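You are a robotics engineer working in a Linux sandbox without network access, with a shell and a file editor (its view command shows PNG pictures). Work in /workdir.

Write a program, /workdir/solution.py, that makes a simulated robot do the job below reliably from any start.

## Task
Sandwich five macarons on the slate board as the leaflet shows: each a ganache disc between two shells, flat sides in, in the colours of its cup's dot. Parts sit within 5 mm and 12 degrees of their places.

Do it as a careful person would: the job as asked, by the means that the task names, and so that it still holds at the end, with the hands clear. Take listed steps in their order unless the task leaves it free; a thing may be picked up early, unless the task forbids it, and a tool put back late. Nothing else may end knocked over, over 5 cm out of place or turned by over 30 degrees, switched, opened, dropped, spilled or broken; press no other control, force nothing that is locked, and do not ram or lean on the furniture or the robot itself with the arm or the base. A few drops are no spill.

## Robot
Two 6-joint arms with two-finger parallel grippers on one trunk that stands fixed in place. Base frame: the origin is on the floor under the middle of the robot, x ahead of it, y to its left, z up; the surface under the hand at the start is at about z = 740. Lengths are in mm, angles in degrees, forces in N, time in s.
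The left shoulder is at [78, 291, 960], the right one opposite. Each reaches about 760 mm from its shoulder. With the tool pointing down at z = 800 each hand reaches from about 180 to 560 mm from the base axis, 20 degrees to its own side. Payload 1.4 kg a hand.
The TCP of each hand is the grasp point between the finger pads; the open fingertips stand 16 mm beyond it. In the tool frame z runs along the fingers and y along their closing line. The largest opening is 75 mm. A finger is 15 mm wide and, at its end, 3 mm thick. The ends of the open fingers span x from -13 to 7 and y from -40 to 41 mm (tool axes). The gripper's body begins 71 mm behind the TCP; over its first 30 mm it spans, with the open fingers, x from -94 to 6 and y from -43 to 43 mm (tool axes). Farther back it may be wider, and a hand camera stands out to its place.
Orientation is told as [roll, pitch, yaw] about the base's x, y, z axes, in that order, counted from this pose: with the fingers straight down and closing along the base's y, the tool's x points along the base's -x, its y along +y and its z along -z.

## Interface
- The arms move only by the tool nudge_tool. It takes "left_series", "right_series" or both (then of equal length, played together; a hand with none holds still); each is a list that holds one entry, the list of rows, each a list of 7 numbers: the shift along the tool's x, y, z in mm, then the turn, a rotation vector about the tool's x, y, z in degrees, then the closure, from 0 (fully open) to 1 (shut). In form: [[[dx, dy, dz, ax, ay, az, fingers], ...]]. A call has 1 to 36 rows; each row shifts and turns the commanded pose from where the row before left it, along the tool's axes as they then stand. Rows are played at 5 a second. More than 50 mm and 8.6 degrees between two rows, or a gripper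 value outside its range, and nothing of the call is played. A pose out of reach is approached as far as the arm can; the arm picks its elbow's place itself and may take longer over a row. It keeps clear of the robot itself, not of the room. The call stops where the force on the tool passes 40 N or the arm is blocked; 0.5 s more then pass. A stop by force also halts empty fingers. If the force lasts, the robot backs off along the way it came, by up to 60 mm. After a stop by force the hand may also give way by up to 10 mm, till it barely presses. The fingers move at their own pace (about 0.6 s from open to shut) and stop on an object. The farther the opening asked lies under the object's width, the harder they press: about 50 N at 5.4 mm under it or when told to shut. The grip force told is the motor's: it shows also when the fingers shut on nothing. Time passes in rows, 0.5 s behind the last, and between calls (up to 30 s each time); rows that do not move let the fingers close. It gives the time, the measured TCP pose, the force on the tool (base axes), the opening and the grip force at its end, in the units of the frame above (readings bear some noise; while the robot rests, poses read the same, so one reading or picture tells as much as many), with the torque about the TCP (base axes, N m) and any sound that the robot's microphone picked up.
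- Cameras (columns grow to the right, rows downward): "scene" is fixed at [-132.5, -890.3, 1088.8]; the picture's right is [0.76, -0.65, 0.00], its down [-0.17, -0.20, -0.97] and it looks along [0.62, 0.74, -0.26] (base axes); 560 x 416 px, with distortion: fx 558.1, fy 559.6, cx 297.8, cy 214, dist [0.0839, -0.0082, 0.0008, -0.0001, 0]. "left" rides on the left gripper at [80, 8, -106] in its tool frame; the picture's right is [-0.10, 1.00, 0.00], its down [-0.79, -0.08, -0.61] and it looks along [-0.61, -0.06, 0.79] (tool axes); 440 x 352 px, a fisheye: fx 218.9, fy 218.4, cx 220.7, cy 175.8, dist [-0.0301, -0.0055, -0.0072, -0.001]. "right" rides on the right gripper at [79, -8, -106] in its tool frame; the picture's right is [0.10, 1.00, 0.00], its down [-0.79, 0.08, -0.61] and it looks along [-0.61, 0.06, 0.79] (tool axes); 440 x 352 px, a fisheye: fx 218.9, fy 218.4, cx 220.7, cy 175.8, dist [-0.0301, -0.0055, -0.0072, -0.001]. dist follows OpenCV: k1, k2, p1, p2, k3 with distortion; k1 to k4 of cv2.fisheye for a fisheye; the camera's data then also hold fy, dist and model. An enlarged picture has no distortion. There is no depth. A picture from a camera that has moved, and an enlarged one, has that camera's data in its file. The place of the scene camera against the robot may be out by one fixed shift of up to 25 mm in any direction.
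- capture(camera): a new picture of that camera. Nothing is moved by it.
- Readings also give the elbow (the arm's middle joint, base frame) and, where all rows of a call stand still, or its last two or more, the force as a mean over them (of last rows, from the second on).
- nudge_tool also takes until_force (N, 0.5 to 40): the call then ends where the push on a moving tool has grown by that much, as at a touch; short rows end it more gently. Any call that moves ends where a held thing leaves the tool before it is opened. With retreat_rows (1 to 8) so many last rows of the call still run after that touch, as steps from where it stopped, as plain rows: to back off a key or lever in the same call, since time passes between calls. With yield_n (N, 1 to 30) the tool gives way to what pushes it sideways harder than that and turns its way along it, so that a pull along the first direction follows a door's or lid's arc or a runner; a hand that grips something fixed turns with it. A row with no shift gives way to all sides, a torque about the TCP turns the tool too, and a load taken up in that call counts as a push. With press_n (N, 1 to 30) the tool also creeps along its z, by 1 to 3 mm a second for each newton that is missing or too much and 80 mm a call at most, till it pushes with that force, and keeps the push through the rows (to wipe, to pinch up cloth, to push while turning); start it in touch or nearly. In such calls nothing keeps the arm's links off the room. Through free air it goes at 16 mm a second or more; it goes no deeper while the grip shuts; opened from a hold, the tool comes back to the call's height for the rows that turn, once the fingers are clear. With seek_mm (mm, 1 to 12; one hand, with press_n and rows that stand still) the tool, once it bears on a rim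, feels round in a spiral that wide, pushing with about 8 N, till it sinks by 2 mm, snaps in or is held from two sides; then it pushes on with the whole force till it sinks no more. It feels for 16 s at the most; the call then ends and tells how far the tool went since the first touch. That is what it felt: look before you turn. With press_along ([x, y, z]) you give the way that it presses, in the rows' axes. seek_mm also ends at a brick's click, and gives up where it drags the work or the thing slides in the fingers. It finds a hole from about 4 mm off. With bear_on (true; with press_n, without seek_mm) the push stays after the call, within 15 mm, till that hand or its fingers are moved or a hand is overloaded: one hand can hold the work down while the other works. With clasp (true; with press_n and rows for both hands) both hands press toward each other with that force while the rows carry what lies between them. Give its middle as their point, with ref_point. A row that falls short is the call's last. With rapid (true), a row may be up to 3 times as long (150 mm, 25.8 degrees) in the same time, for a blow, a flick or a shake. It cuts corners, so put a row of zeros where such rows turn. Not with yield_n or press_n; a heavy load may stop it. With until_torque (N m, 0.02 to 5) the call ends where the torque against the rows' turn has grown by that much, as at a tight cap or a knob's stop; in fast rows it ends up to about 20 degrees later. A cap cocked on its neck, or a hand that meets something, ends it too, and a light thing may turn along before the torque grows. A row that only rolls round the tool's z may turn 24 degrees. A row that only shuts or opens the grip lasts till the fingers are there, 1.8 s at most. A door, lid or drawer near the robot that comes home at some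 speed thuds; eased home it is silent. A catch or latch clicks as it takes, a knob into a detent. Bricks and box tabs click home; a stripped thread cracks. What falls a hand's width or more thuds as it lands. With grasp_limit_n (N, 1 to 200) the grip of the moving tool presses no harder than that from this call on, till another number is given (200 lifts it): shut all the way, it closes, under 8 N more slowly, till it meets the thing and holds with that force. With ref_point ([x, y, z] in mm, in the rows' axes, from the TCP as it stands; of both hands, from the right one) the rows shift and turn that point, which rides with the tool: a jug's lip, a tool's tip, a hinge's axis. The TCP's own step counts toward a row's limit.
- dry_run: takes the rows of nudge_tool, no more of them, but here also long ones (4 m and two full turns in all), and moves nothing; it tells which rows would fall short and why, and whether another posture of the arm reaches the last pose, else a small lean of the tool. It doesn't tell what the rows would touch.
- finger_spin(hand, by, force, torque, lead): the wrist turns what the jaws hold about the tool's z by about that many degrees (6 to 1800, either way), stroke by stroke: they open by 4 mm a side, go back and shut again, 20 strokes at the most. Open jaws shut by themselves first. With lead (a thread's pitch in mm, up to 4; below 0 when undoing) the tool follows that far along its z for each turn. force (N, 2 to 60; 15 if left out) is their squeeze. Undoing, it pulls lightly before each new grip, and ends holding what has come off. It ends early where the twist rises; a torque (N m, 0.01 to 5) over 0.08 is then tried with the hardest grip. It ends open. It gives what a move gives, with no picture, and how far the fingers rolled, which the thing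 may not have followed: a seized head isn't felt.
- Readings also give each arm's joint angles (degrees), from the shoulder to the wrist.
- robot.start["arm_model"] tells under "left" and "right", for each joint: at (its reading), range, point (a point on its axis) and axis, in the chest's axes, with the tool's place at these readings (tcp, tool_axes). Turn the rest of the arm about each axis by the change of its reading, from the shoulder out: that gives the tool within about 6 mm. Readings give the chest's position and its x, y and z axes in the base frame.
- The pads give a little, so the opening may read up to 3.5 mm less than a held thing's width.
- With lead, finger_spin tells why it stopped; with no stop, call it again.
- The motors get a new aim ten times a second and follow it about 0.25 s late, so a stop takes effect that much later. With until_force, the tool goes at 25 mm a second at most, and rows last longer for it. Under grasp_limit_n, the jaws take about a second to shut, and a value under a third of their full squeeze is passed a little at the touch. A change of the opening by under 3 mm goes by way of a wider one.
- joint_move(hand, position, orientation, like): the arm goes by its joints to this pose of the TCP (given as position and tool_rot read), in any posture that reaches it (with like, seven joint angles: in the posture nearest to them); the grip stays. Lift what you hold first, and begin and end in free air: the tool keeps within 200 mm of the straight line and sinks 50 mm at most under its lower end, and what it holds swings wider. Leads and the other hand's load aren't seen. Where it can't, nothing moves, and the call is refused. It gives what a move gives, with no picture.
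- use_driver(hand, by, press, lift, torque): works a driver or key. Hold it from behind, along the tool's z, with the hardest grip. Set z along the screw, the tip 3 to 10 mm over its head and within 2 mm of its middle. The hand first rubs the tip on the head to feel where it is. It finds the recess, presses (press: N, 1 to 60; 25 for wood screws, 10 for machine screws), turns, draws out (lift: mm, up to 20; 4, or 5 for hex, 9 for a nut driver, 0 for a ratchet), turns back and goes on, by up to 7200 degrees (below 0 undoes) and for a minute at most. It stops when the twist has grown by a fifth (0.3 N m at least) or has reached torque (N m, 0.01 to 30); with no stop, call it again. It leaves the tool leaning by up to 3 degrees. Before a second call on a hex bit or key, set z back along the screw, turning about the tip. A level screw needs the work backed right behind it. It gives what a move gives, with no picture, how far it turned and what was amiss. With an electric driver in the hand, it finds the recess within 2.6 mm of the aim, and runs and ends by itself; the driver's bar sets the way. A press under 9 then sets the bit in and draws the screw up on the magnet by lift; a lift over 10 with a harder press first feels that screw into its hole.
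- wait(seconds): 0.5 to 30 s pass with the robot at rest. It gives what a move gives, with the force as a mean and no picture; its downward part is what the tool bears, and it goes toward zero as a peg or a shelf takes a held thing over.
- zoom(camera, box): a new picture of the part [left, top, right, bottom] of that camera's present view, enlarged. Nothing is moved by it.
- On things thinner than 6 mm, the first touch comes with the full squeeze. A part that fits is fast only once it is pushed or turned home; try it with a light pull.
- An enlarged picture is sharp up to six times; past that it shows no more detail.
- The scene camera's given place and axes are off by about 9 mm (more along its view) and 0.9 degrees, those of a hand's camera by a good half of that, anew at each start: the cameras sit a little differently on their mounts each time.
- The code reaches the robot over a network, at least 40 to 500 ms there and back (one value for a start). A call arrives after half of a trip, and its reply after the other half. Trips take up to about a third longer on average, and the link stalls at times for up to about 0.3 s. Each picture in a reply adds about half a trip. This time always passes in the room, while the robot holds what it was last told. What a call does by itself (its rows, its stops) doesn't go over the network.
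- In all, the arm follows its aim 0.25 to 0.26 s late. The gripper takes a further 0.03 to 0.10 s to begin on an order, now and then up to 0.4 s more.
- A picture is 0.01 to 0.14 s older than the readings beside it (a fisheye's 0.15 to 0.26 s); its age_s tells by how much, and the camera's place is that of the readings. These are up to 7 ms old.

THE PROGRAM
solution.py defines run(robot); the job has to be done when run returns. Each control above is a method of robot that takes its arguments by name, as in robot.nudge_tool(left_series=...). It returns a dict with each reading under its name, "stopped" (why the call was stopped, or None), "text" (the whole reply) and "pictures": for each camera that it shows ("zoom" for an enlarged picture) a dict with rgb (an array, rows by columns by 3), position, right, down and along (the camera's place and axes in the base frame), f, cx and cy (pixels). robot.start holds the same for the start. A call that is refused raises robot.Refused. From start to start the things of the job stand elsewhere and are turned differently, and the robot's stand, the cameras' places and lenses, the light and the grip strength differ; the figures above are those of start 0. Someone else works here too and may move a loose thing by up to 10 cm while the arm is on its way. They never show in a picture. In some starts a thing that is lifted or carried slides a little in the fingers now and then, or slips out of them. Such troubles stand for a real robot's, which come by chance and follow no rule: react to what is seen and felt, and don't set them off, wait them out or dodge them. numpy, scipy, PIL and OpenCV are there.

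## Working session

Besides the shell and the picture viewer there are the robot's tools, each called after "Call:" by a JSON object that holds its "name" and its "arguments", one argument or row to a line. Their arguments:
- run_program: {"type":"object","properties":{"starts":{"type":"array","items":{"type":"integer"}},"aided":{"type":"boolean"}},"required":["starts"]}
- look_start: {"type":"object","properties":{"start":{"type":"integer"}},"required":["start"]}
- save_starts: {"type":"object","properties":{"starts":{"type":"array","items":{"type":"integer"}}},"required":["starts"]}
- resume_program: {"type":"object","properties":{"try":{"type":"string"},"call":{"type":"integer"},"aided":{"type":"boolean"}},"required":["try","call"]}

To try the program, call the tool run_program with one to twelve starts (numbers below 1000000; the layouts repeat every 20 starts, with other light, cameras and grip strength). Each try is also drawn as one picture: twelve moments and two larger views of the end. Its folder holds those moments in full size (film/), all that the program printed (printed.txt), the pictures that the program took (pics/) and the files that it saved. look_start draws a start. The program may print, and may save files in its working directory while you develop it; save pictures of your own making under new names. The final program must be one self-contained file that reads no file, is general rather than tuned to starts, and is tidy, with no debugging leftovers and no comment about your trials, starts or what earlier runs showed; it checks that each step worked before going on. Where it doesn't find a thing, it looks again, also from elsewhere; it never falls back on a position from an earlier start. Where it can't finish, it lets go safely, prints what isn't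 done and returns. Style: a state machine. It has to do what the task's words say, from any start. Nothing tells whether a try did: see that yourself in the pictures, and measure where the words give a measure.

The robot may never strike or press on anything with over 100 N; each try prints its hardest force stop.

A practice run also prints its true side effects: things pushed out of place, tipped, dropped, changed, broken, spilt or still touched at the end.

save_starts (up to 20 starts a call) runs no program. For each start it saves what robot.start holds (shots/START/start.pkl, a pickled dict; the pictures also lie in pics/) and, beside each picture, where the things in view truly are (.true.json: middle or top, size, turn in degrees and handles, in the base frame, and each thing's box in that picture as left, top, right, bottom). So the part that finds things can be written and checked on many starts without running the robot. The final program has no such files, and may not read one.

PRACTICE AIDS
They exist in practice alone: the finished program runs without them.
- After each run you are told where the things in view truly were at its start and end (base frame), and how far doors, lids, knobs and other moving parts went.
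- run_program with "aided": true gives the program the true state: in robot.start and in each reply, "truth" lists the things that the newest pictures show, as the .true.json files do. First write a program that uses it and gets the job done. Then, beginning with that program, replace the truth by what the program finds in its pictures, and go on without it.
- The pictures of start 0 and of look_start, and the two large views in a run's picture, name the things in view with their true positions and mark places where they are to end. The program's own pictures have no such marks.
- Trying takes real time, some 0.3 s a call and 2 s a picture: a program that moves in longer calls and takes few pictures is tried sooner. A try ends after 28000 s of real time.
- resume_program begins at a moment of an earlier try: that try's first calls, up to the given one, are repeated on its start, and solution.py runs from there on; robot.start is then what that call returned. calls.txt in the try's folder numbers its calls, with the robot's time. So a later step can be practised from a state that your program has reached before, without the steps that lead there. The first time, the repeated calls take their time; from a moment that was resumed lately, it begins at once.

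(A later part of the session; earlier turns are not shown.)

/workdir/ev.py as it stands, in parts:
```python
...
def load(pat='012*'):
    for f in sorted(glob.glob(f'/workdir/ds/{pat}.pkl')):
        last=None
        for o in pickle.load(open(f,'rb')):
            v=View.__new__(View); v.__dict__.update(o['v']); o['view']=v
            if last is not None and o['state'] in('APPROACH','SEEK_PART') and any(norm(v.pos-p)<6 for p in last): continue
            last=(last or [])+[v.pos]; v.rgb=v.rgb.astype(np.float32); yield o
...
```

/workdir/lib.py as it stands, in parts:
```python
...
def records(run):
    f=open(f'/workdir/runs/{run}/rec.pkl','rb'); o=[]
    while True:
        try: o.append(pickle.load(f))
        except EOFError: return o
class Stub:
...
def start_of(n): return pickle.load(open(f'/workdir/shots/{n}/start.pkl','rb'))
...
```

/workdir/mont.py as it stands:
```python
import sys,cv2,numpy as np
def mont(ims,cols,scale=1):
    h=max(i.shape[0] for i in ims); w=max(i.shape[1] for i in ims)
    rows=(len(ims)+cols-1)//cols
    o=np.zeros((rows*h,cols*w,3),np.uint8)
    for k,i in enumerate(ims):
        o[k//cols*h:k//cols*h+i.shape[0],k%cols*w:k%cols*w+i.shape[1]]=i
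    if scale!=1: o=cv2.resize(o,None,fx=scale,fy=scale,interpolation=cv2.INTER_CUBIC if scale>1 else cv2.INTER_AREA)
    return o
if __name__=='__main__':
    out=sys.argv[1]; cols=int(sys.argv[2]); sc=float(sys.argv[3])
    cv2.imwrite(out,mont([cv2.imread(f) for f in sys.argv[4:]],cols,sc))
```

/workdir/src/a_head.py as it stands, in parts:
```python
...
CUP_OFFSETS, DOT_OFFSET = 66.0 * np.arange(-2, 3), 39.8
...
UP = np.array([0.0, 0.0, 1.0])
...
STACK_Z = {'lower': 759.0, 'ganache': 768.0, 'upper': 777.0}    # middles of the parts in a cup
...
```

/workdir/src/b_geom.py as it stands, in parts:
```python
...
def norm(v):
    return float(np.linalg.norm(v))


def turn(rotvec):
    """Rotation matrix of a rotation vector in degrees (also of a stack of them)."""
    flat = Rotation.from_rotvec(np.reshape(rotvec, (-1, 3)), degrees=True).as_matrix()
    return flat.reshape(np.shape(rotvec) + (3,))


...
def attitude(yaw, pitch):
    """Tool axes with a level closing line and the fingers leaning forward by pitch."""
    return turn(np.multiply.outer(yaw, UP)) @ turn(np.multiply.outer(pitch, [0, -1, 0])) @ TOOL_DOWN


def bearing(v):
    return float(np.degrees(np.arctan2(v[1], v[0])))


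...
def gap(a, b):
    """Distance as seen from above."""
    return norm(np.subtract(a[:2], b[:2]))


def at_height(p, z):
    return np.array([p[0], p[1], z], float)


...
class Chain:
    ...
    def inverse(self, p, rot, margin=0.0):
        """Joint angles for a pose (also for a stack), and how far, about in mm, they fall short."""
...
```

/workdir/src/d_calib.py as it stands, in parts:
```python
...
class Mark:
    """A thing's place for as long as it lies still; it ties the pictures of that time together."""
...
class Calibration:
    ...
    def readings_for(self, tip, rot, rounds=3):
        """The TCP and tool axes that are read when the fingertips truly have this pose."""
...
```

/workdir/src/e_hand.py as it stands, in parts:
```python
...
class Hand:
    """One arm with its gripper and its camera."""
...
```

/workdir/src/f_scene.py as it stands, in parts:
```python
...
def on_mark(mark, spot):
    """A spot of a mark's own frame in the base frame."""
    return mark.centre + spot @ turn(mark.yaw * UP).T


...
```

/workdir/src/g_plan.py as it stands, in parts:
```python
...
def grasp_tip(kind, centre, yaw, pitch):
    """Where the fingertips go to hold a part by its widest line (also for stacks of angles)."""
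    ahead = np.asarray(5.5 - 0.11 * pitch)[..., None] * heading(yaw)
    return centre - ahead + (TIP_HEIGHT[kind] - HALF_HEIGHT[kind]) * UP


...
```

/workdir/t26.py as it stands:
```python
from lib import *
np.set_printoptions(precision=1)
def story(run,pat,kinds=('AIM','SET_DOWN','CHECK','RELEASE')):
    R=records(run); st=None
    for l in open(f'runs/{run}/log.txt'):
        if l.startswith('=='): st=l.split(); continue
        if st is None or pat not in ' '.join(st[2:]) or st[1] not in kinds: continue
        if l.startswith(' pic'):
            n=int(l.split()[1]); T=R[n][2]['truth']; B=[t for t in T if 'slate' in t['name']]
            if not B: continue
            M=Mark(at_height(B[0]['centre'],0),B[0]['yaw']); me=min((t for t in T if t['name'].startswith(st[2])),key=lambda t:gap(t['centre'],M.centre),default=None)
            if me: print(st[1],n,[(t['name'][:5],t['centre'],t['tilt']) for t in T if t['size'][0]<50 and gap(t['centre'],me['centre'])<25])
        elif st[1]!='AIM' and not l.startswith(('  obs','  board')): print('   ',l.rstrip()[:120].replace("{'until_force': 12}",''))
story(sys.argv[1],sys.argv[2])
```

```bash
cd /workdir && python3 t32.py 014_start15
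```

```text
1 nudge_tool 14 3.4 [522.4, 47.1, 889.7] [28.6, 45.6, 0.0, 62.7, 45.4, 89.7, -0.3]
2 wait 0 5.0 [522.5, 47.1, 889.7] [28.6, 45.7, 0.0, 62.7, 45.4, 89.7, -0.3]
       3 7 res 0.1 dq [ 1.5  2.7 -4.6  3.3  3.   0.6] dtip [ 0. -5. -2.]
4 nudge_tool 12 8.2 [594.5, 45.6, 842.5] [25.5, 72.6, 0.0, 22.7, 57.6, 90.4, 0.2]
       5 5 res 0.1 dq [ 1.4 -0.4  7.2 -0.4  2.8  0.3] dtip [-26.   8. -32.]
6 wait 0 9.4 [593.2, 46.3, 842.7] [25.5, 72.7, 0.0, 22.4, 58.2, 90.4, 0.2]
       7 5 res 0.1 dq [ 1.5 -4.7 10.3 -4.3  2.9  0.2] dtip [-12.  -1.  -5.]
8 wait 0 10.6 [593.2, 46.3, 842.7] [25.5, 72.7, 0.0, 22.3, 58.2, 90.4, 0.2]
       9 5 res 0.1 dq [ 1.5 -3.9  8.6 -3.3  2.9  0.2] dtip [-11.  -1.  -4.]
10 nudge_tool 12 13.8 [525.1, 46.6, 892.2] [28.6, 46.1, 0.0, 61.2, 46.2, 89.9, -0.1]
       11 6 res 0.1 dq [ 1.5  2.4 -5.7  2.2  3.1  0.5] dtip [  9. -10.   7.]
12 wait 0 15.0 [524.1, 47.1, 890.9] [28.6, 46.1, 0.0, 61.5, 46.2, 89.9, -0.1]
       13 7 res 0.1 dq [ 1.4  3.2 -5.3  3.8  2.9  0.5] dtip [ 0. -5. -3.]
14 wait 0 16.2 [524.1, 47.1, 891.0] [28.6, 46.1, 0.0, 61.5, 46.2, 89.9, -0.1]
       15 7 res 0.2 dq [ 1.4  2.8 -4.5  3.1  2.9  0.6] dtip [ 0. -5. -4.]
16 nudge_tool 4 17.8 [597.2, 45.6, 843.8] [25.4, 71.7, 0.0, 24.3, 56.0, 90.4, 0.2]
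       17 5 res 0.1 dq [1.4 1.3 2.3 1.3 3.1 0.2] dtip [-18.   5. -25.]
18 wait 0 19.0 [593.0, 47.4, 839.4] [25.4, 72.0, 0.0, 24.3, 57.0, 90.4, 0.2]
       19 6 res 0.1 dq [ 1.3 -0.5  4.8  0.1  2.9  0.3] dtip [-18.   5. -20.]
20 wait 0 20.2 [593.9, 47.1, 841.0] [25.4, 72.1, 0.0, 24.0, 57.0, 90.4, 0.2]
       21 5 res 0.1 dq [ 1.6 -1.9  4.6 -1.3  3.5  0.3] dtip [-9. -1. -4.]
22 nudge_tool 4 21.8 [520.6, 47.0, 888.0] [28.7, 46.3, 0.0, 61.7, 46.7, 89.7, -0.1]
       23 5 res 0.1 dq [  2.1   4.4 -13.6   4.9   3.9   0.7] dtip [ 24. -23.  30.]
24 wait 0 23.0 [523.3, 45.0, 891.4] [28.7, 45.8, 0.0, 61.9, 45.7, 89.7, -0.1]
       25 6 res 0.1 dq [ 1.7  2.4 -5.6  1.9  3.2  0.5] dtip [  9. -12.   8.]
26 wait 0 24.2 [522.3, 45.5, 890.0] [28.7, 45.8, 0.0, 62.2, 45.7, 89.7, -0.1]
       27 7 res 0.1 dq [ 1.6  2.7 -4.2  3.   3.   0.6] dtip [-1. -6. -3.]
28 nudge_tool 4 25.8 [578.8, 48.2, 845.2] [26.0, 63.1, 0.0, 40.6, 49.5, 90.5, 0.6]
       29 5 res 0.2 dq [ 1.6  2.8 -4.5  2.8  3.4  0.4] dtip [-2. -5. -5.]
30 wait 0 27.0 [578.0, 48.5, 844.9] [26.0, 63.1, 0.0, 40.5, 49.8, 90.5, 0.6]
       31 5 res 0.2 dq [ 1.6  2.1 -3.5  2.3  3.3  0.3] dtip [-2. -5. -3.]
32 wait 0 28.2 [578.1, 48.5, 844.9] [26.0, 63.2, 0.0, 40.5, 49.8, 90.5, 0.6]
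       33 5 res 0.2 dq [ 1.6  3.1 -5.6  3.7  3.4  0.3] dtip [-2. -5. -3.]
34 nudge_tool 4 29.8 [523.5, 44.9, 888.3] [28.9, 46.5, 0.0, 61.5, 45.9, 90.2, 0.0]
       35 7 res 0.1 dq [ 1.7  3.1 -5.   3.7  3.2  0.8] dtip [-1. -6. -4.]
36 wait 0 31.0 [523.7, 44.1, 888.7] [28.9, 46.4, 0.0, 61.6, 45.7, 89.9, -0.2]
       37 7 res 0.1 dq [ 1.7  2.6 -4.   2.8  3.   0.6] dtip [-1. -6. -4.]
38 wait 0 32.2 [523.7, 44.2, 888.7] [28.9, 46.3, 0.0, 61.7, 45.7, 89.9, -0.2]
       39 7 res 0.1 dq [ 1.6  2.7 -4.3  3.   2.9  0.6] dtip [-1. -6. -4.]
40 nudge_tool 4 33.8 [565.9, 47.0, 842.7] [26.7, 57.9, 0.0, 51.2, 43.7, 90.9, 1.6]
       41 6 res 0.2 dq [ 1.6  3.  -5.3  3.8  3.1  0.3] dtip [-1. -6. -2.]
42 wait 0 35.0 [565.9, 47.0, 842.7] [26.7, 58.0, 0.0, 51.1, 43.7, 90.9, 1.7]
       43 6 res 0.1 dq [ 1.6  2.9 -5.2  3.7  3.   0.3] dtip [-1. -6. -2.]
44 wait 0 36.2 [566.0, 47.0, 842.7] [26.7, 58.0, 0.0, 51.1, 43.7, 90.9, 1.7]
       45 6 res 0.2 dq [ 1.5  3.  -5.5  4.   3.   0.3] dtip [-1. -6. -2.]
46 nudge_tool 4 37.8 [521.5, 47.2, 892.3] [28.7, 45.2, 0.0, 62.9, 45.5, 89.9, -0.2]
       47 7 res 0.2 dq [ 1.6  3.  -4.5  3.1  3.2  0.9] dtip [ 0. -6. -4.]
48 wait 0 39.0 [520.7, 47.3, 892.0] [28.7, 45.2, 0.0, 62.9, 45.7, 89.8, -0.3]
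       49 7 res 0.2 dq [ 1.6  2.7 -4.4  3.1  3.1  0.7] dtip [-0. -6. -3.]
50 wait 0 40.2 [520.7, 47.3, 892.0] [28.7, 45.2, 0.0, 62.9, 45.7, 89.8, -0.4]
       51 7 res 0.2 dq [ 1.5  2.6 -4.3  3.   3.   0.6] dtip [-0. -6. -3.]
```

```bash
cd /workdir && cat > t33.py <<'E'
from lib import *
P=np.array([15.,20,25,30,35,40,45,50])
print('pitch',P)
for n in range(20):
    S=start_of(n); H=[Hand(Stub(S),s) for s in('left','right')]
    T={}
    for f in glob.glob(f'shots/{n}/pics/*.true.json'):
        J=json.load(open(f)); J=J['things'] if isinstance(J,dict) and 'things' in J else J
        for t in J:
            if 'shell' in t['name'] or 'ganache' in t['name']:
                c=np.array(t.get('centre') or t.get('middle'),float); T[t['name'][:5],round(c[0]/10),round(c[1]/10)]=c
    rows=[]
    for k,c in T.items():
        best=np.full(len(P),-99.)
        for h in H:
            yaw=np.full(len(P),bearing(c-h.chain.shoulder)); tip=grasp_tip('lower',c,yaw,P)
            q,sh=h.chain.inverse(*h.model.readings_for(tip,attitude(yaw,P),1)); best=np.maximum(best,np.where(sh<1,q[:,2],-sh))
        rows.append((best[2],k[0],c[:2],best.round(0)))
    rows.sort(key=lambda r:r[0])
    for r in rows[:4]:
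        if r[0]<50: print(n,len(T),*r[1:])
E
python3 t33.py
```

```text
pitch [15. 20. 25. 30. 35. 40. 45. 50.]
3 15 brown [683. 123.] [-93. -71. -50. -30. -33.  41.  55.  65.]
3 15 brown [673. 190.] [-69. -48. -27.  12.  45.  59.  69.  77.]
3 15 green [617. 113.] [-36. -16.  38.  55.  67.  76.  84.  90.]
6 15 brown [614.  93.] [-37. -16.  34.  53.  65.  74.  82.  89.]
9 15 brown [655. 176.] [-53. -32. -34.  40.  56.  67.  76.  83.]
9 15 brown [650. 108.] [-66. -44. -23.  21.  47.  60.  70.  78.]
9 15 caram [ 608. -495.] [-31.  -4.  44.  59.  70.  79.  86.  93.]
14 15 brown [682.  79.] [-99. -86. -62. -40. -20.  25.  47.  59.]
14 15 brown [681. 147.] [-87. -63. -41. -20.  26.  48.  60.  69.]
14 15 green [615.  77.] [-44. -23.  22.  48.  61.  71.  80.  87.]
14 15 green [614. 145.] [-22.  24.  49.  62.  73.  81.  88.  95.]
15 15 brown [669.  47.] [-99. -83. -61. -39. -21.  26.  47.  59.]
15 15 brown [667. 115.] [-80. -58. -36. -17.  33.  51.  63.  72.]
15 15 green [602.  44.] [-45. -25.  16.  47.  60.  71.  79.  86.]
15 15 caram [ 581. -575.] [-35. -14.  37.  54.  66.  75.  83.  90.]
17 15 brown [644.  57.] [-79. -58. -34. -13.  36.  53.  64.  73.]
17 15 brown [640. 140.] [-50. -25.  -1.  45.  59.  70.  78.  85.]
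17 15 green [578.  52.] [-21.  26.  49.  63.  73.  82.  89.  95.]
```

```bash
cd /workdir && for r in 0 6 8 13 3; do echo "--- $r"; grep -E "^== (SET_DOWN|CHECK)|^  rests|^  check|^  plan" runs/012_start$r/log.txt | awk '/^  plan/{if($3=="lower") print; l=($3=="lower")} /^  (rests|check)/{if(l) print}' | cut -c1-130 | sed 's/np.float64//g; s/array//g' | head -34; done
```

```text
--- 0
  plan green lower shell left 20.0 None 0.7916666666666667
  rests [-0.3 -0.8 -0.1] by grip [-0.7  0.1  0.4] True
  check [-0.4 -0.5 -0.2] 1.0 ('TRUE', (([-2.5,  1.7,  1. ]), 176))
  plan yellow lower shell right 15.0 None 0.0
  rests [-0.5 -0.6  0.3] by grip [-2.1 -1.4  2.1] True
  check [-0.8 -1.1 -0. ] 1.0 ('TRUE', (([-2.2, -1.2,  1. ]), 176))
  plan blue lower shell right 15.0 None 0.0
  rests [0.7 0.6 0.5] by grip [-0.5  0.8  1.6] True
  check [-0.7  1.1  0.3] 1.0 ('TRUE', (([-2.3,  2.2,  1. ]), 177))
  plan purple lower shell right 20.0 None 0.34722222222222227
  rests [ 2.3 -0.1  0.8] by grip [-0.8 -0.8  3.2] True
  rests [-1.6  0.   1. ] by grip [-1.  -0.   0.8] True
  check [-2.8 -0.5  0.2] 1.0 ('TRUE', (([-4.9, -0.1,  2. ]), 173))
  plan brown lower shell left 30.0 [378.3 101.7 749. ] 7.897546267124117
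  rests [-0.1 -0.2 -0.3] by grip [ 0.5 -0.6 -0.7] False
  plan brown lower shell right 15.0 None 0.0
  rests [ 0.1 -0.1 -0. ] by grip [ 0.1 -0.4 -0.1] True
  check [-0.9 -0.4 -0.1] 1.0 ('TRUE', (([-2.6,  0.1,  1. ]), 177))
--- 6
  plan blue lower shell left 15.0 None 0.33704500649892494
  rests [-0.6 -1.2  0.3] by grip [-0.8 -0.3  1.1] True
  check [-0.8 -0.1  0.2] 1.0 ('TRUE', (([-0.6,  0.8,  1. ]), 179))
  plan purple lower shell left 15.0 None 0.49845497280327894
  rests [ 0.8 -2.6  1.1] by grip [-0.2 -0.1  3.5] True
  rests [ 1.1 -3.3  0.8] by grip [ 0.7 -2.5  1.2] True
  rests [-1.1  0.4  0.6] by grip [-1.2  0.6  0.7] True
  check [-2.4  2.6  0. ] 1.0 ('TRUE', (([-2. ,  3.7,  1. ]), 173))
  plan purple lower shell left 15.0 None 0.0
  plan purple lower shell left 15.0 None 0.0
  rests [ 0.3  1.6 -0.6] by grip [ 0.4  0.9 -1.5] True
  check [-0.9  3.4 -0.8] 1.0 ('TRUE', (([-1. ,  4.7,  2. ]), 172))
  plan purple lower shell left 15.0 None 0.0
  check [ 0.3  1.8 -2.3] 1.0 ('TRUE', (([-1. ,  4.7,  2. ]), 172))
  plan yellow lower shell right 15.0 None 0.1111111111111111
  rests [0.4 1.3 0.6] by grip [-1.1  0.4  2.3] True
  check [-0.7  0.7  0.5] 1.0 ('TRUE', (([-0.2,  0.2,  1. ]), 178))
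  plan brown lower shell left 25.0 None 2.31305266794213
  rests [ 2.4 -3.9  0.3] by grip [ 0.5 -1.1  2.4] True
  rests [ 0.  -1.5  0.1] by grip [-0.1 -0.4  0.5] True
  plan brown lower shell left 15.0 None 0.0
  plan brown lower shell left 15.0 None 0.0
  plan brown lower shell left 15.0 None 0.0
  check [-0.5  1.2 -2.7] 1.0 ('TRUE', (([-1.8,  4.3,  1. ]), 173))
  plan green lower shell left 15.0 [391.6  90.2 749. ] 2.9056258063062494
  rests [ 1.7 -0.9 -0.2] by grip [ 1.6 -0.5 -0.2] False
  plan green lower shell right 15.0 None 0.0
  rests [0.4 1.2 0.8] by grip [-2.6  0.3  3.5] True
  check [-1.5  0.7  0.6] 1.0 ('TRUE', (([-1.4,  0.6,  1. ]), 176))
--- 8
  plan purple lower shell left 15.0 None 0.0
  rests [ 1.9 -3.   0.7] by grip [ 1.1 -1.7  2.1] True
  rests [-0.3  0.5  0.6] by grip [-0.3  0.6  0.7] True
  check [-0.7  1.4 -0.2] 1.0 ('TRUE', (([-2.8,  2.6,  1. ]), 174))
  plan green lower shell left 15.0 None 0.45973837191848543
  rests [ 1.1 -4.4  0.6] by grip [-0.3 -2.6  2.5] True
  rests [-0.5  1.2  0.6] by grip [-0.7  1.5  0.9] True
  check [-1.9  4.3  0.3] 1.0 ('TRUE', (([-1.8,  3.8,  2. ]), 172))
  plan green lower shell right 15.0 None 0.0
  rests [ 0.3 -0.3  0. ] by grip [ 0.3 -0.3  2. ] True
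  check [-1. -0. -0.] 1.0 ('TRUE', (([-1.8, -1.2,  1. ]), 176))
  plan yellow lower shell right 15.0 None 0.0
  rests [3.  3.1 1.2] by grip [ 0.2 -0.3  4.5] True
  rests [ 2.   2.9 -0. ] by grip [-0.3  0.8  1.2] True
  rests [-1.   0.2 -0. ] by grip [-0.9 -0.2 -0. ] True
  plan yellow lower shell right 15.0 None 0.0
  plan yellow lower shell right 15.0 None 0.0
  plan yellow lower shell right 15.0 None 0.0
  plan yellow lower shell right 15.0 None 0.0
  plan yellow lower shell right 15.0 None 0.0
  plan yellow lower shell right 15.0 None 0.0
  plan yellow lower shell right 15.0 None 0.0
  plan yellow lower shell right 15.0 None 0.0
  plan yellow lower shell right 15.0 None 0.0
  plan yellow lower shell right 15.0 None 0.0
  plan blue lower shell right 15.0 None 0.0
  rests [ 0.8 -0.4 -0.2] by grip [-0.4 -0.4  0.6] True
  check [-0.3 -0.1 -0.2] 1.0 ('TRUE', (([-2.7, -1.6,  1. ]), 178))
  plan brown lower shell left 25.0 None 3.5304857332438444
  rests [ 2.7 -6.3  0.4] by grip [ 0.7 -2.4  3. ] True
  rests [-0.6 -1.   0.2] by grip [-0.6 -1.1  0.5] True
  plan brown lower shell right 15.0 None 0.0
  plan brown lower shell right 15.0 None 0.0
  plan brown lower shell right 15.0 None 0.0
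--- 13
  plan green lower shell left 15.0 None 0.0
  rests [-0.2  0.3  0. ] by grip [-1.   0.9  0.7] True
  check [-0.3  0.2 -0. ] 1.0 ('TRUE', (([-1.6,  1.5,  1. ]), 177))
  plan purple lower shell left 15.0 None 0.0
  plan purple lower shell left 15.0 None 0.0
  rests [0.6 0.4 0.3] by grip [0.2 1.  1.1] True
  check [0.1 0.7 0.2] 1.0 ('TRUE', (([-1.5,  1.3,  1. ]), 177))
  plan brown lower shell left 20.0 None 1.0681696676846641
  rests [-0.2 -0.  -0. ] by grip [ 0.8 -1.5 -0.1] True
  check [0.  0.1 0.1] 1.0 ('TRUE', (([-0.9,  0.2,  1. ]), 178))
  plan blue lower shell right 20.0 None 0.4348044921462596
  rests [ 0.4 -0.2  0.3] by grip [-0.9 -0.2  1.2] True
  check [-0.7  0.1  0.1] 1.0 ('TRUE', (([-2.4,  0.1,  1. ]), 178))
  plan yellow lower shell left -5.0 None 7.669620756616997
  rests [ 1.  -1.8  0.6] by grip [ 0.  -0.7  3.1] True
  rests [ 1.5 -2.4  0.9] by grip [ 1.4 -2.5  0.7] True
  rests [ 0.  -0.7  0.7] by grip [-0.1 -0.6  0.8] True
  check [-1.   0.1  0.7] 1.0 ('TRUE', (([-2. ,  0.4,  0. ]), 179))
--- 3
  plan blue lower shell left 15.0 None 0.0
  rests [ 2.6 -2.9  0.6] by grip [ 0.4 -1.1  2.9] True
  rests [1.1 0.8 0.4] by grip [1.2 0.9 0.4] True
  check [2.  5.1 0.1] 1.0 ('TRUE', (([0.3, 5.3, 2. ]), 171))
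  plan blue lower shell right 15.0 None 0.0
  rests [2.5 2.7 0.9] by grip [1.1 1.3 3.6] True
  rests [4.5 4.2 0.1] by grip [2.  2.8 1.2] True
  rests [3.3 2.3 0.5] by grip [3.9 2.5 0.6] True
  plan blue lower shell right 15.0 None 0.0
  plan blue lower shell right 15.0 None 0.0
  plan blue lower shell right 15.0 None 0.0
  plan blue lower shell right 15.0 None 0.0
  plan blue lower shell right 15.0 None 0.0
  plan blue lower shell right 15.0 None 0.0
  plan blue lower shell right 15.0 None 0.0
  plan blue lower shell right 15.0 None 0.0
  plan blue lower shell right 15.0 None 0.0
  plan yellow lower shell right 15.0 None 0.0
  plan yellow lower shell right 15.0 None 0.8888888888888888
  plan yellow lower shell right 15.0 None 0.8888888888888888
  plan yellow lower shell right 15.0 None 0.8888888888888888
  plan yellow lower shell right 15.0 None 0.8888888888888888
  plan yellow lower shell right 15.0 None 0.8888888888888888
  plan yellow lower shell right 15.0 None 0.8888888888888888
  plan yellow lower shell right 15.0 None 0.8888888888888888
  plan yellow lower shell right 15.0 None 0.8888888888888888
  plan yellow lower shell right 15.0 None 0.8888888888888888
  plan yellow lower shell right 15.0 None 0.8888888888888888
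  plan purple lower shell left 15.0 [431.1  82.9 749. ] 2.5
  plan purple lower shell left 15.0 [431.1  82.9 749. ] 2.9444444444444446
  rests [-1.   0.1 -0.4] by grip [-0.3 -0.2 -1.3] False
  plan purple lower shell right 15.0 None 0.0
  rests [0.1 0.5 0.8] by grip [-2.  -0.2  3.1] True
  check [-2.6 -0.3  0.5] 1.0 ('TRUE', (([-2.6, -0.6,  1. ]), 175))
```

```bash
cd /workdir && python3 t26.py 012_start15 "yellow lower" | head -50
```

```text
AIM 92 [('yello', [485.0, -189.0, 810.0], 179)]
AIM 94 [('yello', [492.0, -187.0, 771.0], 178)]
     move r 3  t 173.2 F [0.3, -1.3, 6.1] w 39.2 6.5
       to [ 470.1 -187.   758.3] 15 15 miss [0.9 0.3 0.8]
     move r 2  t 174.2 F [-0.9, -0.1, 14.2] w 39.2 6.7
       to [ 470.1 -187.   755.3] 15 15 miss [ 0.5 -0.   3.2]
     move r 2  t 175.2 F [-3.5, -0.8, 17.6] w 39.2 6.3
       to [ 470.1 -187.   754.3] 15 15 miss [ 0.3 -0.3  3. ]
SET_DOWN 98 [('yello', [490.0, -189.0, 764.0], 179)]
      held [-6.3 -0.1 -2.2] miss [ 0.9  0.  -1.2] 0.61 0.87 0
      rests [4.5 1.2 1.4] by grip [1.6 0.1 4. ] True
     move r 2 {} t 176.6 F [1.6, 0.7, 3.3] w 39.2 7.2
       to [ 471.8 -187.   766.3] 15 15 miss [ 0.8 -0.6 -3.9]
     move r 2  t 177.6 F [1.3, -0.3, 6.3] w 39.2 6.2
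       to [ 467.2 -188.3  760.9] 15 15 miss [4.9 1.5 1.1]
     move r 4  t 179.1 F [-2.4, 0.0, 12.0] w 39.2 6.7
       to [ 467.2 -188.3  757.9] 15 15 miss [3.7 1.5 2.4]
     move r 2  t 180.1 F [0.1, 0.1, 18.0] w 39.2 6.7
       to [ 467.2 -188.3  756.9] 15 15 miss [3.2 1.7 2.2]
SET_DOWN 103 [('yello', [490.0, -189.0, 764.0], 178)]
      held [-8.7  0.2  1.2] miss [-4.1  0.2  3.3] 0.61 0.85 0
      rests [ 8.7  2.6 -0.1] by grip [4.4 1.2 1.7] True
     move r 2 {} t 181.4 F [-0.2, -0.1, 2.7] w 39.2 6.7
       to [ 471.6 -186.9  766.5] 15 16 miss [-1.4 -0.6 -4.7]
     move r 2  t 182.5 F [2.5, 0.1, 6.8] w 39.2 6.8
       to [ 462.9 -189.5  759.8] 15 15 miss [6.9 0.9 1.8]
     move r 4  t 183.9 F [3.3, -0.2, 13.8] w 39.2 6.4
       to [ 462.9 -189.5  758.8] 15 15 miss [4.6 1.9 1.3]
SET_DOWN 107 [('yello', [488.0, -190.0, 764.0], 177)]
      held [-12.5   0.4   4.1] miss [ 0.6  0.1 -0.8] 0.61 0.83 0
      rests [5.9 1.6 0.2] by grip [5.9 1.5 0.3] True
     move r 2 {} t 185.2 F [1.3, -0.1, 1.7] w 39.2 7.4
       to [ 468.9 -188.   766.7] 15 16 miss [-11.8  -3.3  -3.4]
     move r 3  t 186.6 F [0.3, -0.9, 7.2] w 39.2 7.2
       to [ 463.  -189.6  759.8] 15 15 miss [-6.7 -2.9  0.5]
     move r 3  t 187.8 F [-2.3, -1.5, 11.6] w 39.2 7.1
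       to [ 463.  -189.6  758.8] 15 15 miss [-5.2 -2.4 -0.1]
SET_DOWN 111 [('yello', [473.0, -194.0, 764.0], 164)]
      held: not seen
      rests [-7.8 -2.2  0. ] by grip [-7.8 -2.2 -2.6] True
     move r 2 {'grasp_limit_n': 10} t 189.4 F [0.4, -1.6, 7.2] w 51.0 0.0
     move r 5 {} t 191.0 F [0.6, -0.6, -1.1] w 51.2 0.1
       to [ 455.4 -191.2  805. ] 16 14 miss [-1.4 -0.5 -2.4]
CHECK 114 [('yello', [480.0, -191.0, 761.0], 167)]
```

```bash
cd /workdir && cat > t34.py <<'E'
from lib import *
import re
np.set_printoptions(precision=1)
def nums(s): return np.array([float(x) for x in re.findall(r'-?\d+\.?\d*',s)])
for run in sys.argv[1:]:
    st=None; R=records(run); rec={}
    for l in open(f'runs/{run}/log.txt'):
        if l.startswith('=='):
            st=l.split()
            if st[1]=='GRASP': rec=dict(name=' '.join(st[2:4]),g=[],aim=[],tr=[])
            if st[1]=='SET_DOWN' and rec:
                if 'lower' in rec['name'] or len(sys.argv)<3: print(run[4:],rec['name'][:16].ljust(16),'grasp miss z',np.array(rec['g']),'|',*rec['aim'],rec['tr'])
                rec={}
        elif st and rec:
            if l.startswith('   to'):
                n=nums(l); tip=n[:3]+n[5:8]
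                if st[1]=='GRASP': rec['g'].append(n[7])
                rec['tip']=tip; rec['p']=n[4]
            if l.startswith(' pic') and st[1]=='AIM':
                T=[t for t in R[int(l.split()[1])][2]['truth'] if t['name'].startswith(st[2]) and gap(t['centre'],rec['tip'])<40 and abs(t['centre'][2]-rec['tip'][2])<12]
                if T: rec['tr'].append(round(float(max(t['centre'][2] for t in T)-rec['tip'][2]),1))
            if l.startswith('  held') and st[1]=='AIM' and 'not' not in l:
                n=nums(l); rec['aim'].append('z %.1f%+.1f'%((attitude(0,rec['p'])@n[:3])[2],(attitude(0,rec['p'])@n[3:6])[2]))
E
python3 t34.py 012_start0 012_start6 012_start8 012_start13 012_start3 012_start15
```

```text
start0 green lower      grasp miss z [-0.3 -2.1] | z 0.6-0.5 z 0.3-1.3 [1.7, 2.5]
start0 yellow lower     grasp miss z [-0.5 -0.7] | z 0.9+1.5 z 1.4-0.3 [1.5, 2.4]
start0 blue lower       grasp miss z [ 0.2 -0.1 -0.3] | z 0.9-0.9 z 0.7-1.3 [1.8, 1.9]
start0 purple lower     grasp miss z [-3.8] | z 0.6+2.2 z 2.0+1.1 [2.5, 4.0]
start0 brown lower      grasp miss z [-1.8  0.8  0.5] | z 0.3-1.0 z -0.4-0.2 [-0.5, 1.8]
start0 brown lower      grasp miss z [-0.6  0.6  1.9] | z -1.1+0.2 z -1.0-1.2 [-0.1, 1.2]
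start6 blue lower       grasp miss z [-0.6 -0.8] | z 0.4-0.2 z 0.3+0.3 [1.0, 0.8]
start6 purple lower     grasp miss z [-0.8 -0.6] | z 2.1+1.5 z 2.8+0.3 [3.1, 3.6]
start6 purple lower     grasp miss z [-1.6 -0.8] | z -4.6+0.1 z -3.8-0.8 [0.6, -1.3]
start6 yellow lower     grasp miss z [ 0.5  0.4 -0.7] | z 1.4-0.2 z 1.2+0.5 [1.2, 2.6]
start6 brown lower      grasp miss z [-1.2  4.6 -2.3] | z 1.6-0.8 z 1.9-0.8 [2.8, 2.9]
start6 green lower      grasp miss z [-2.9  0.9] | z 0.1-1.0 z -0.6-0.4 [0.2, -0.2]
start6 green lower      grasp miss z [ 1.5 -2.7] | z 3.0-1.3 z 2.6+0.3 [3.4, 2.7]
start8 purple lower     grasp miss z [-1.3 -1.7] | z 1.0+0.0 z 1.3-0.8 [2.9, 1.0]
start8 green lower      grasp miss z [ 0.3 -0.  -0.8] | z 1.8-0.8 z 1.4+0.3 [2.3, 1.7]
start8 green lower      grasp miss z [0.  0.3 1. ] | [1.9, 2.6]
start8 yellow lower     grasp miss z [-0.5 -2.5] | z 3.1+0.3 z 3.0+0.3 [3.9, 4.6]
start8 blue lower       grasp miss z [ 0.6 -0.6] | z -0.0-0.9 z -0.6-1.0 [0.2, -0.5]
start8 brown lower      grasp miss z [ 1.3 -1.7] | z 1.8-0.2 z 2.1-0.7 [2.5, 4.5]
start13 green lower      grasp miss z [-0.  -0.5] | z 0.2-1.0 z -0.1-0.1 [0.7, 1.2]
start13 purple lower     grasp miss z [ 1.  -0.  -0.2] | z 0.6-0.8 z 0.4+0.1 [1.5, 2.2]
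start13 brown lower      grasp miss z [-0.4 -0.6] | z -0.1-0.9 z -0.5-0.5 [1.4, 2.2]
start13 blue lower       grasp miss z [-6.7] | z 0.2-0.4 z 0.3+0.2 [0.6, 1.8]
start13 yellow lower     grasp miss z [-0.7  0.8 -0.6] | z 1.1+1.0 z 1.5+0.8 [-0.7, 1.7]
start3 blue lower       grasp miss z [-2.6  1.4] | z 0.4+1.6 z 1.5+1.4 [2.4, 1.6]
start3 blue lower       grasp miss z [-1.2  2.4 -0. ] | z 1.0+3.7 z 2.7-1.7 [0.8, 3.1]
start3 purple lower     grasp miss z [-0.4 -0.4] | z 0.5-1.6 z 0.3-0.3 [1.0, 2.1]
start3 purple lower     grasp miss z [ 0.9  0.2 -1.2] | z 1.8+0.6 z 2.3-0.3 [3.2, 4.3]
start3 green lower      grasp miss z [-1.9 -0.8] | z 0.8-0.1 z 2.7-0.6 [3.4, 4.1]
start3 green lower      grasp miss z [-1.   0.8  0.8] | z -0.3+1.0 z -0.0+1.0 [0.0, 1.3]
start3 brown lower      grasp miss z [4.6 0.1 0.8] | z -0.2-0.5 z -0.9-0.1 [1.1, 1.0]
start15 yellow lower     grasp miss z [-1.   0.7 -0.1] | z 2.7+0.4 z 3.3+1.9 [4.0, 3.6]
start15 blue lower       grasp miss z [ 0.5  2.2 -0.8] | z 1.6+1.2 z 1.4+1.0 [2.7, 1.2]
start15 purple lower     grasp miss z [-0.7  3.2 -2.4] | z 2.1+0.6 z 2.8+1.1 [1.9, 4.3]
start15 green lower      grasp miss z [0.2 0.1] | z -3.0-2.3 z -4.4-0.9 z -4.8-1.7 z -5.2-0.8 [-2.3, -1.2, -1.6, -3.2]
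```

```bash
cd /workdir && cat > t35.py <<'E'
from lib import *
import re
np.set_printoptions(precision=1)
def nums(s): return np.array([float(x) for x in re.findall(r'-?\d+\.?\d*',s)])
A={}
for run in sys.argv[2:]:
    st=None; R=records(run); first=False
    for l in open(f'runs/{run}/log.txt'):
        if l.startswith('=='):
            if l.split()[1]=='SET_DOWN': first=st[1]=='AIM'; miss=None
            st=l.split()
        elif st and st[1]=='SET_DOWN' and first and st[3]==sys.argv[1]:
            if l.startswith(' move'): F=nums(l.split('F')[1])[2]
            if l.startswith('   to'): n=nums(l); tip=n[:3]+n[5:8]; yaw,p=n[3:5]; mz=n[7]
            if l.startswith(' pic'): T=R[int(l.split()[1])][2]['truth']
            if l.startswith('  held') and 'not' not in l: miss=attitude(0,p)@nums(l)[3:6]
            if l.startswith('  rests') and 'True' in l:
                n=nums(l); B=[t for t in T if 'slate' in t['name']][0]; M=Mark(at_height(B['centre'],0),B['yaw'])
                me=min((t for t in T if t['name'].startswith(st[2])),key=lambda t:norm(t['centre']-tip))
                pl=min((on_mark(M,np.array([o,13.5,STACK_Z[st[3]]])) for o in CUP_OFFSETS),key=lambda c:gap(c,me['centre']))
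                W=turn(yaw*UP); tr=(me['centre']-pl)@W; g=n[3:6]@W
                print(run[9:].ljust(3),st[2][:5].ljust(6),'p%d F %4.1f mz %4.1f tipz %.1f'%(p,F,mz,tip[2]),'true',tr,'grip-true',g-tr,'seen-true',None if miss is None else g+miss-tr)
                if miss is not None: A.setdefault('g',[]).append(g-tr); A.setdefault('s',[]).append(g+miss-tr); A.setdefault('t',[]).append(tr)
for k,v in A.items(): print(k,np.mean(v,0),np.std(v,0))
E
python3 t35.py lower 012_start{0,6,8,13,3};  python3 t35.py ganache 012_start{0,6,8,13,3} | tail -12; python3 t35.py upper 012_start{0,6,8,13,3} | tail -12
```

```text
0   green  p20 F  6.7 mz  0.5 tipz 758.6 true [-3.7 -0.   3. ] grip-true [ 3.1 -0.4 -2.6] seen-true [ 4.5 -0.8 -3.5]
0   yello  p15 F 17.6 mz  2.2 tipz 758.8 true [-3.4 -0.1  3. ] grip-true [ 1.  -0.6 -0.9] seen-true [ 1.8 -0.4 -1.7]
0   blue   p15 F  5.5 mz  2.1 tipz 760.8 true [-2.7  1.6  3. ] grip-true [ 2.1 -0.9 -1.4] seen-true [ 1.9 -0.9 -1.2]
0   purpl  p20 F  7.4 mz  3.5 tipz 760.2 true [-1.9  0.3  4. ] grip-true [ 1.  -0.9 -0.8] seen-true [ 1.3 -0.8 -1. ]
0   brown  p15 F  4.8 mz -0.4 tipz 759.9 true [-2.6  0.   2. ] grip-true [ 2.7 -0.4 -2.1] seen-true [ 2.8 -0.1 -2.2]
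6   blue   p15 F  9.6 mz  1.6 tipz 759.2 true [-1.  -0.4  2. ] grip-true [ 1.1 -0.4 -0.9] seen-true [ 1.3 -0.3 -1.1]
6   purpl  p15 F 12.5 mz  3.6 tipz 758.7 true [-0.7  0.3  4. ] grip-true [ 0.7 -0.5 -0.5] seen-true [ 0.1 -0.5 -0.1]
6   purpl  p15 F -0.2 mz -2.4 tipz 760.6 true [-4.2  2.1  3. ] grip-true [ 3.6 -1.4 -4.5] seen-true [ 4.6 -1.3 -5.2]
6   yello  p15 F  6.7 mz  2.3 tipz 759.9 true [-0.1  0.3  3. ] grip-true [-0.6  0.7 -0.7] seen-true [-0.5  0.5 -0.7]
6   brown  p25 F  8.5 mz  3.1 tipz 759.5 true [-1.   0.7  4. ] grip-true [ 2.3 -0.8 -1.6] seen-true [ 4.7 -0.5 -3. ]
6   green  p15 F 10.9 mz  3.8 tipz 759.2 true [-1.4  0.7  4. ] grip-true [-1.2 -0.3 -0.5] seen-true [-0.4  0.3 -1.1]
8   purpl  p15 F  9.2 mz  2.3 tipz 759.3 true [ 0.5 -0.   3. ] grip-true [ 1.6  0.1 -0.9] seen-true [ 1.4  0.2 -0.7]
8   green  p15 F 12.2 mz  2.1 tipz 758.5 true [ 0.5 -1.3  3. ] grip-true [ 1.4 -0.4 -0.5] seen-true [ 2.  -0.2 -0.9]
8   green  p15 F 13.3 mz  2.4 tipz 759.7 true [-2.2 -0.8  4. ] grip-true [ 2.2  0.4 -2. ] seen-true None
8   yello  p15 F  7.7 mz  4.6 tipz 760.5 true [-0.7 -0.4  5. ] grip-true [ 0.7  0.1 -0.5] seen-true [ 1.8  0.8 -1. ]
8   blue   p15 F 14.7 mz  1.7 tipz 760.5 true [-2.9 -1.3  2. ] grip-true [ 2.5  0.9 -1.4] seen-true [ 4.1  0.8 -2.6]
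8   brown  p25 F  7.6 mz  2.4 tipz 758.4 true [-0.6 -1.1  5. ] grip-true [ 3.1  0.5 -2. ] seen-true [ 5.9  0.4 -3.6]
13  green  p15 F 12.3 mz  1.1 tipz 759.2 true [-2.2 -0.1  2. ] grip-true [ 0.8  0.  -1.3] seen-true [ 1.7  0.1 -1.8]
13  purpl  p15 F  9.8 mz  1.2 tipz 758.7 true [-2.7  0.1  2. ] grip-true [ 2.   0.6 -0.9] seen-true [ 2.   0.6 -0.9]
13  brown  p20 F  2.3 mz  0.7 tipz 759.3 true [-0.7 -0.7  2. ] grip-true [ 2.4  0.6 -2.1] seen-true [ 0.5  0.4 -2. ]
13  blue   p20 F  5.0 mz  1.3 tipz 760.0 true [-2.4  0.4  2. ] grip-true [ 1.4 -0.5 -0.8] seen-true [ 1.8 -0.7 -1. ]
13  yello  p-5 F  6.5 mz  3.5 tipz 759.8 true [-0.2 -1.2  3. ] grip-true [0.7 0.7 0.1] seen-true [0.9 0.9 0.2]
3   blue   p15 F 10.2 mz  2.2 tipz 758.1 true [-1.5 -0.9  4. ] grip-true [ 2.5  0.4 -1.1] seen-true [ 3.1  0.8 -1.3]
3   blue   p15 F 19.7 mz  3.1 tipz 758.4 true [-2.3 -0.5  4. ] grip-true [ 4.   1.  -0.4] seen-true [2.4 1.3 0. ]
3   purpl  p15 F 25.3 mz  2.8 tipz 758.5 true [-3.9 -0.5  4. ] grip-true [ 2.   0.9 -0.9] seen-true [ 1.9  0.8 -1.1]
3   green  p15 F 16.4 mz  1.8 tipz 759.5 true [ 1.5 -1.6  2. ] grip-true [-1.1  1.  -0.7] seen-true [-2.   0.9  0.1]
3   brown  p40 F  1.3 mz  1.3 tipz 760.3 true [ 0.4 -1.3  1. ] grip-true [ 1.8  1.6 -1. ] seen-true [ 3.2  2.9 -1.5]
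g [ 1.6  0.1 -1.2] [1.3 0.7 0.9]
s [ 2.   0.2 -1.5] [1.8 0.9 1.2]
t [-1.5 -0.2  3. ] [1.5 0.9 1. ]
8   vanil  p15 F 10.2 mz  1.1 tipz 765.8 true [ 3.1 -1.1  0. ] grip-true [-0.9 -0.2  0.4] seen-true [-0.9 -0.2  0.8]
13  choco  p15 F  0.9 mz -0.4 tipz 765.3 true [-2.2  0.1  0. ] grip-true [ 1.8 -0.3 -0.3] seen-true [ 2.  -0.4 -0.4]
13  mango  p15 F  3.6 mz  0.7 tipz 766.1 true [-1.3  1.6  0. ] grip-true [ 1.4 -0.7 -0.1] seen-true [ 1.5 -0.6 -0.2]
13  vanil  p15 F  5.3 mz  0.9 tipz 767.0 true [-0.3  0.5  0. ] grip-true [-0.5 -0.2  0.6] seen-true [-1.2 -0.3  1.2]
13  caram  p15 F  4.9 mz  0.5 tipz 765.6 true [-1.7  0.9  0. ] grip-true [ 1.3  0.4 -0.2] seen-true None
13  raspb  p15 F  3.9 mz -0.3 tipz 766.0 true [-3.5 -0.3  0. ] grip-true [ 2.1  0.5 -0.6] seen-true [ 2.6  0.6 -1.1]
3   choco  p15 F  7.6 mz  0.8 tipz 766.0 true [ 0.5 -0.6  0. ] grip-true [-0.6  0.7 -0.4] seen-true [ 0.1  0.7 -1.1]
3   vanil  p15 F  4.4 mz  2.0 tipz 765.8 true [ 1.1 -1.   0. ] grip-true [-0.3  0.7  0.6] seen-true [-1.8  0.6  2. ]
3   caram  p15 F 10.2 mz  0.8 tipz 765.0 true [-0.2  1.   0. ] grip-true [ 1.  -0.6 -0.1] seen-true None
g [ 0.9 -0.  -0.5] [1.2 0.7 0.9]
s [ 0.3 -0.1 -0.1] [2.6 0.7 2. ]
t [-0.6  0.1  0.3] [1.6 0.9 0.5]
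8   green  p15 F  2.2 mz -0.4 tipz 773.1 true [-0.5  0.6  0. ] grip-true [ 0.6 -1.3 -0.1] seen-true [ 0.8 -1.3 -0. ]
8   purpl  p15 F -0.1 mz -0.7 tipz 772.8 true [-0.1 -0.9  1. ] grip-true [ 0.4  1.1 -1.2] seen-true [ 0.7  1.2 -1.2]
8   blue   p15 F  0.1 mz  0.3 tipz 774.1 true [-1.7  0.6  1. ] grip-true [ 2.7  1.2 -1.8] seen-true [ 4.5  0.8 -2.8]
13  green  p15 F  1.5 mz -0.8 tipz 772.8 true [-1.4 -0.8  1. ] grip-true [ 1.6  0.5 -1.8] seen-true [ 2.5 -0.3 -2.1]
13  purpl  p15 F  6.9 mz -0.4 tipz 772.0 true [ 0.3 -0.8  0. ] grip-true [ 0.5  0.2 -1. ] seen-true [-0.1  0.2 -0.4]
13  blue   p20 F  5.6 mz -0.4 tipz 772.8 true [-3.6 -1.3  0. ] grip-true [ 2.6 -0.  -0.3] seen-true [ 3.1 -0.  -0.8]
13  yello  p0 F  3.8 mz  1.4 tipz 773.1 true [ 2.6 -0.9  0. ] grip-true [-0.3  0.8  0.6] seen-true [-0.8  0.8  1.6]
3   purpl  p15 F  1.6 mz  0.5 tipz 773.1 true [ 0.2 -0.7  0. ] grip-true [ 0.5  0.9 -0.6] seen-true [ 1.8  0.7 -1.5]
3   green  p15 F  2.8 mz  0.3 tipz 773.3 true [ 0.5 -0.6  0. ] grip-true [-0.1  0.7 -0.6] seen-true [ 0.1  0.6 -0.6]
g [ 0.7  0.2 -0.7] [1.1 0.8 0.6]
s [ 1.2  0.1 -0.9] [1.6 0.8 1.1]
t [-0.2 -0.1  0.3] [1.6 0.9 0.4]
```

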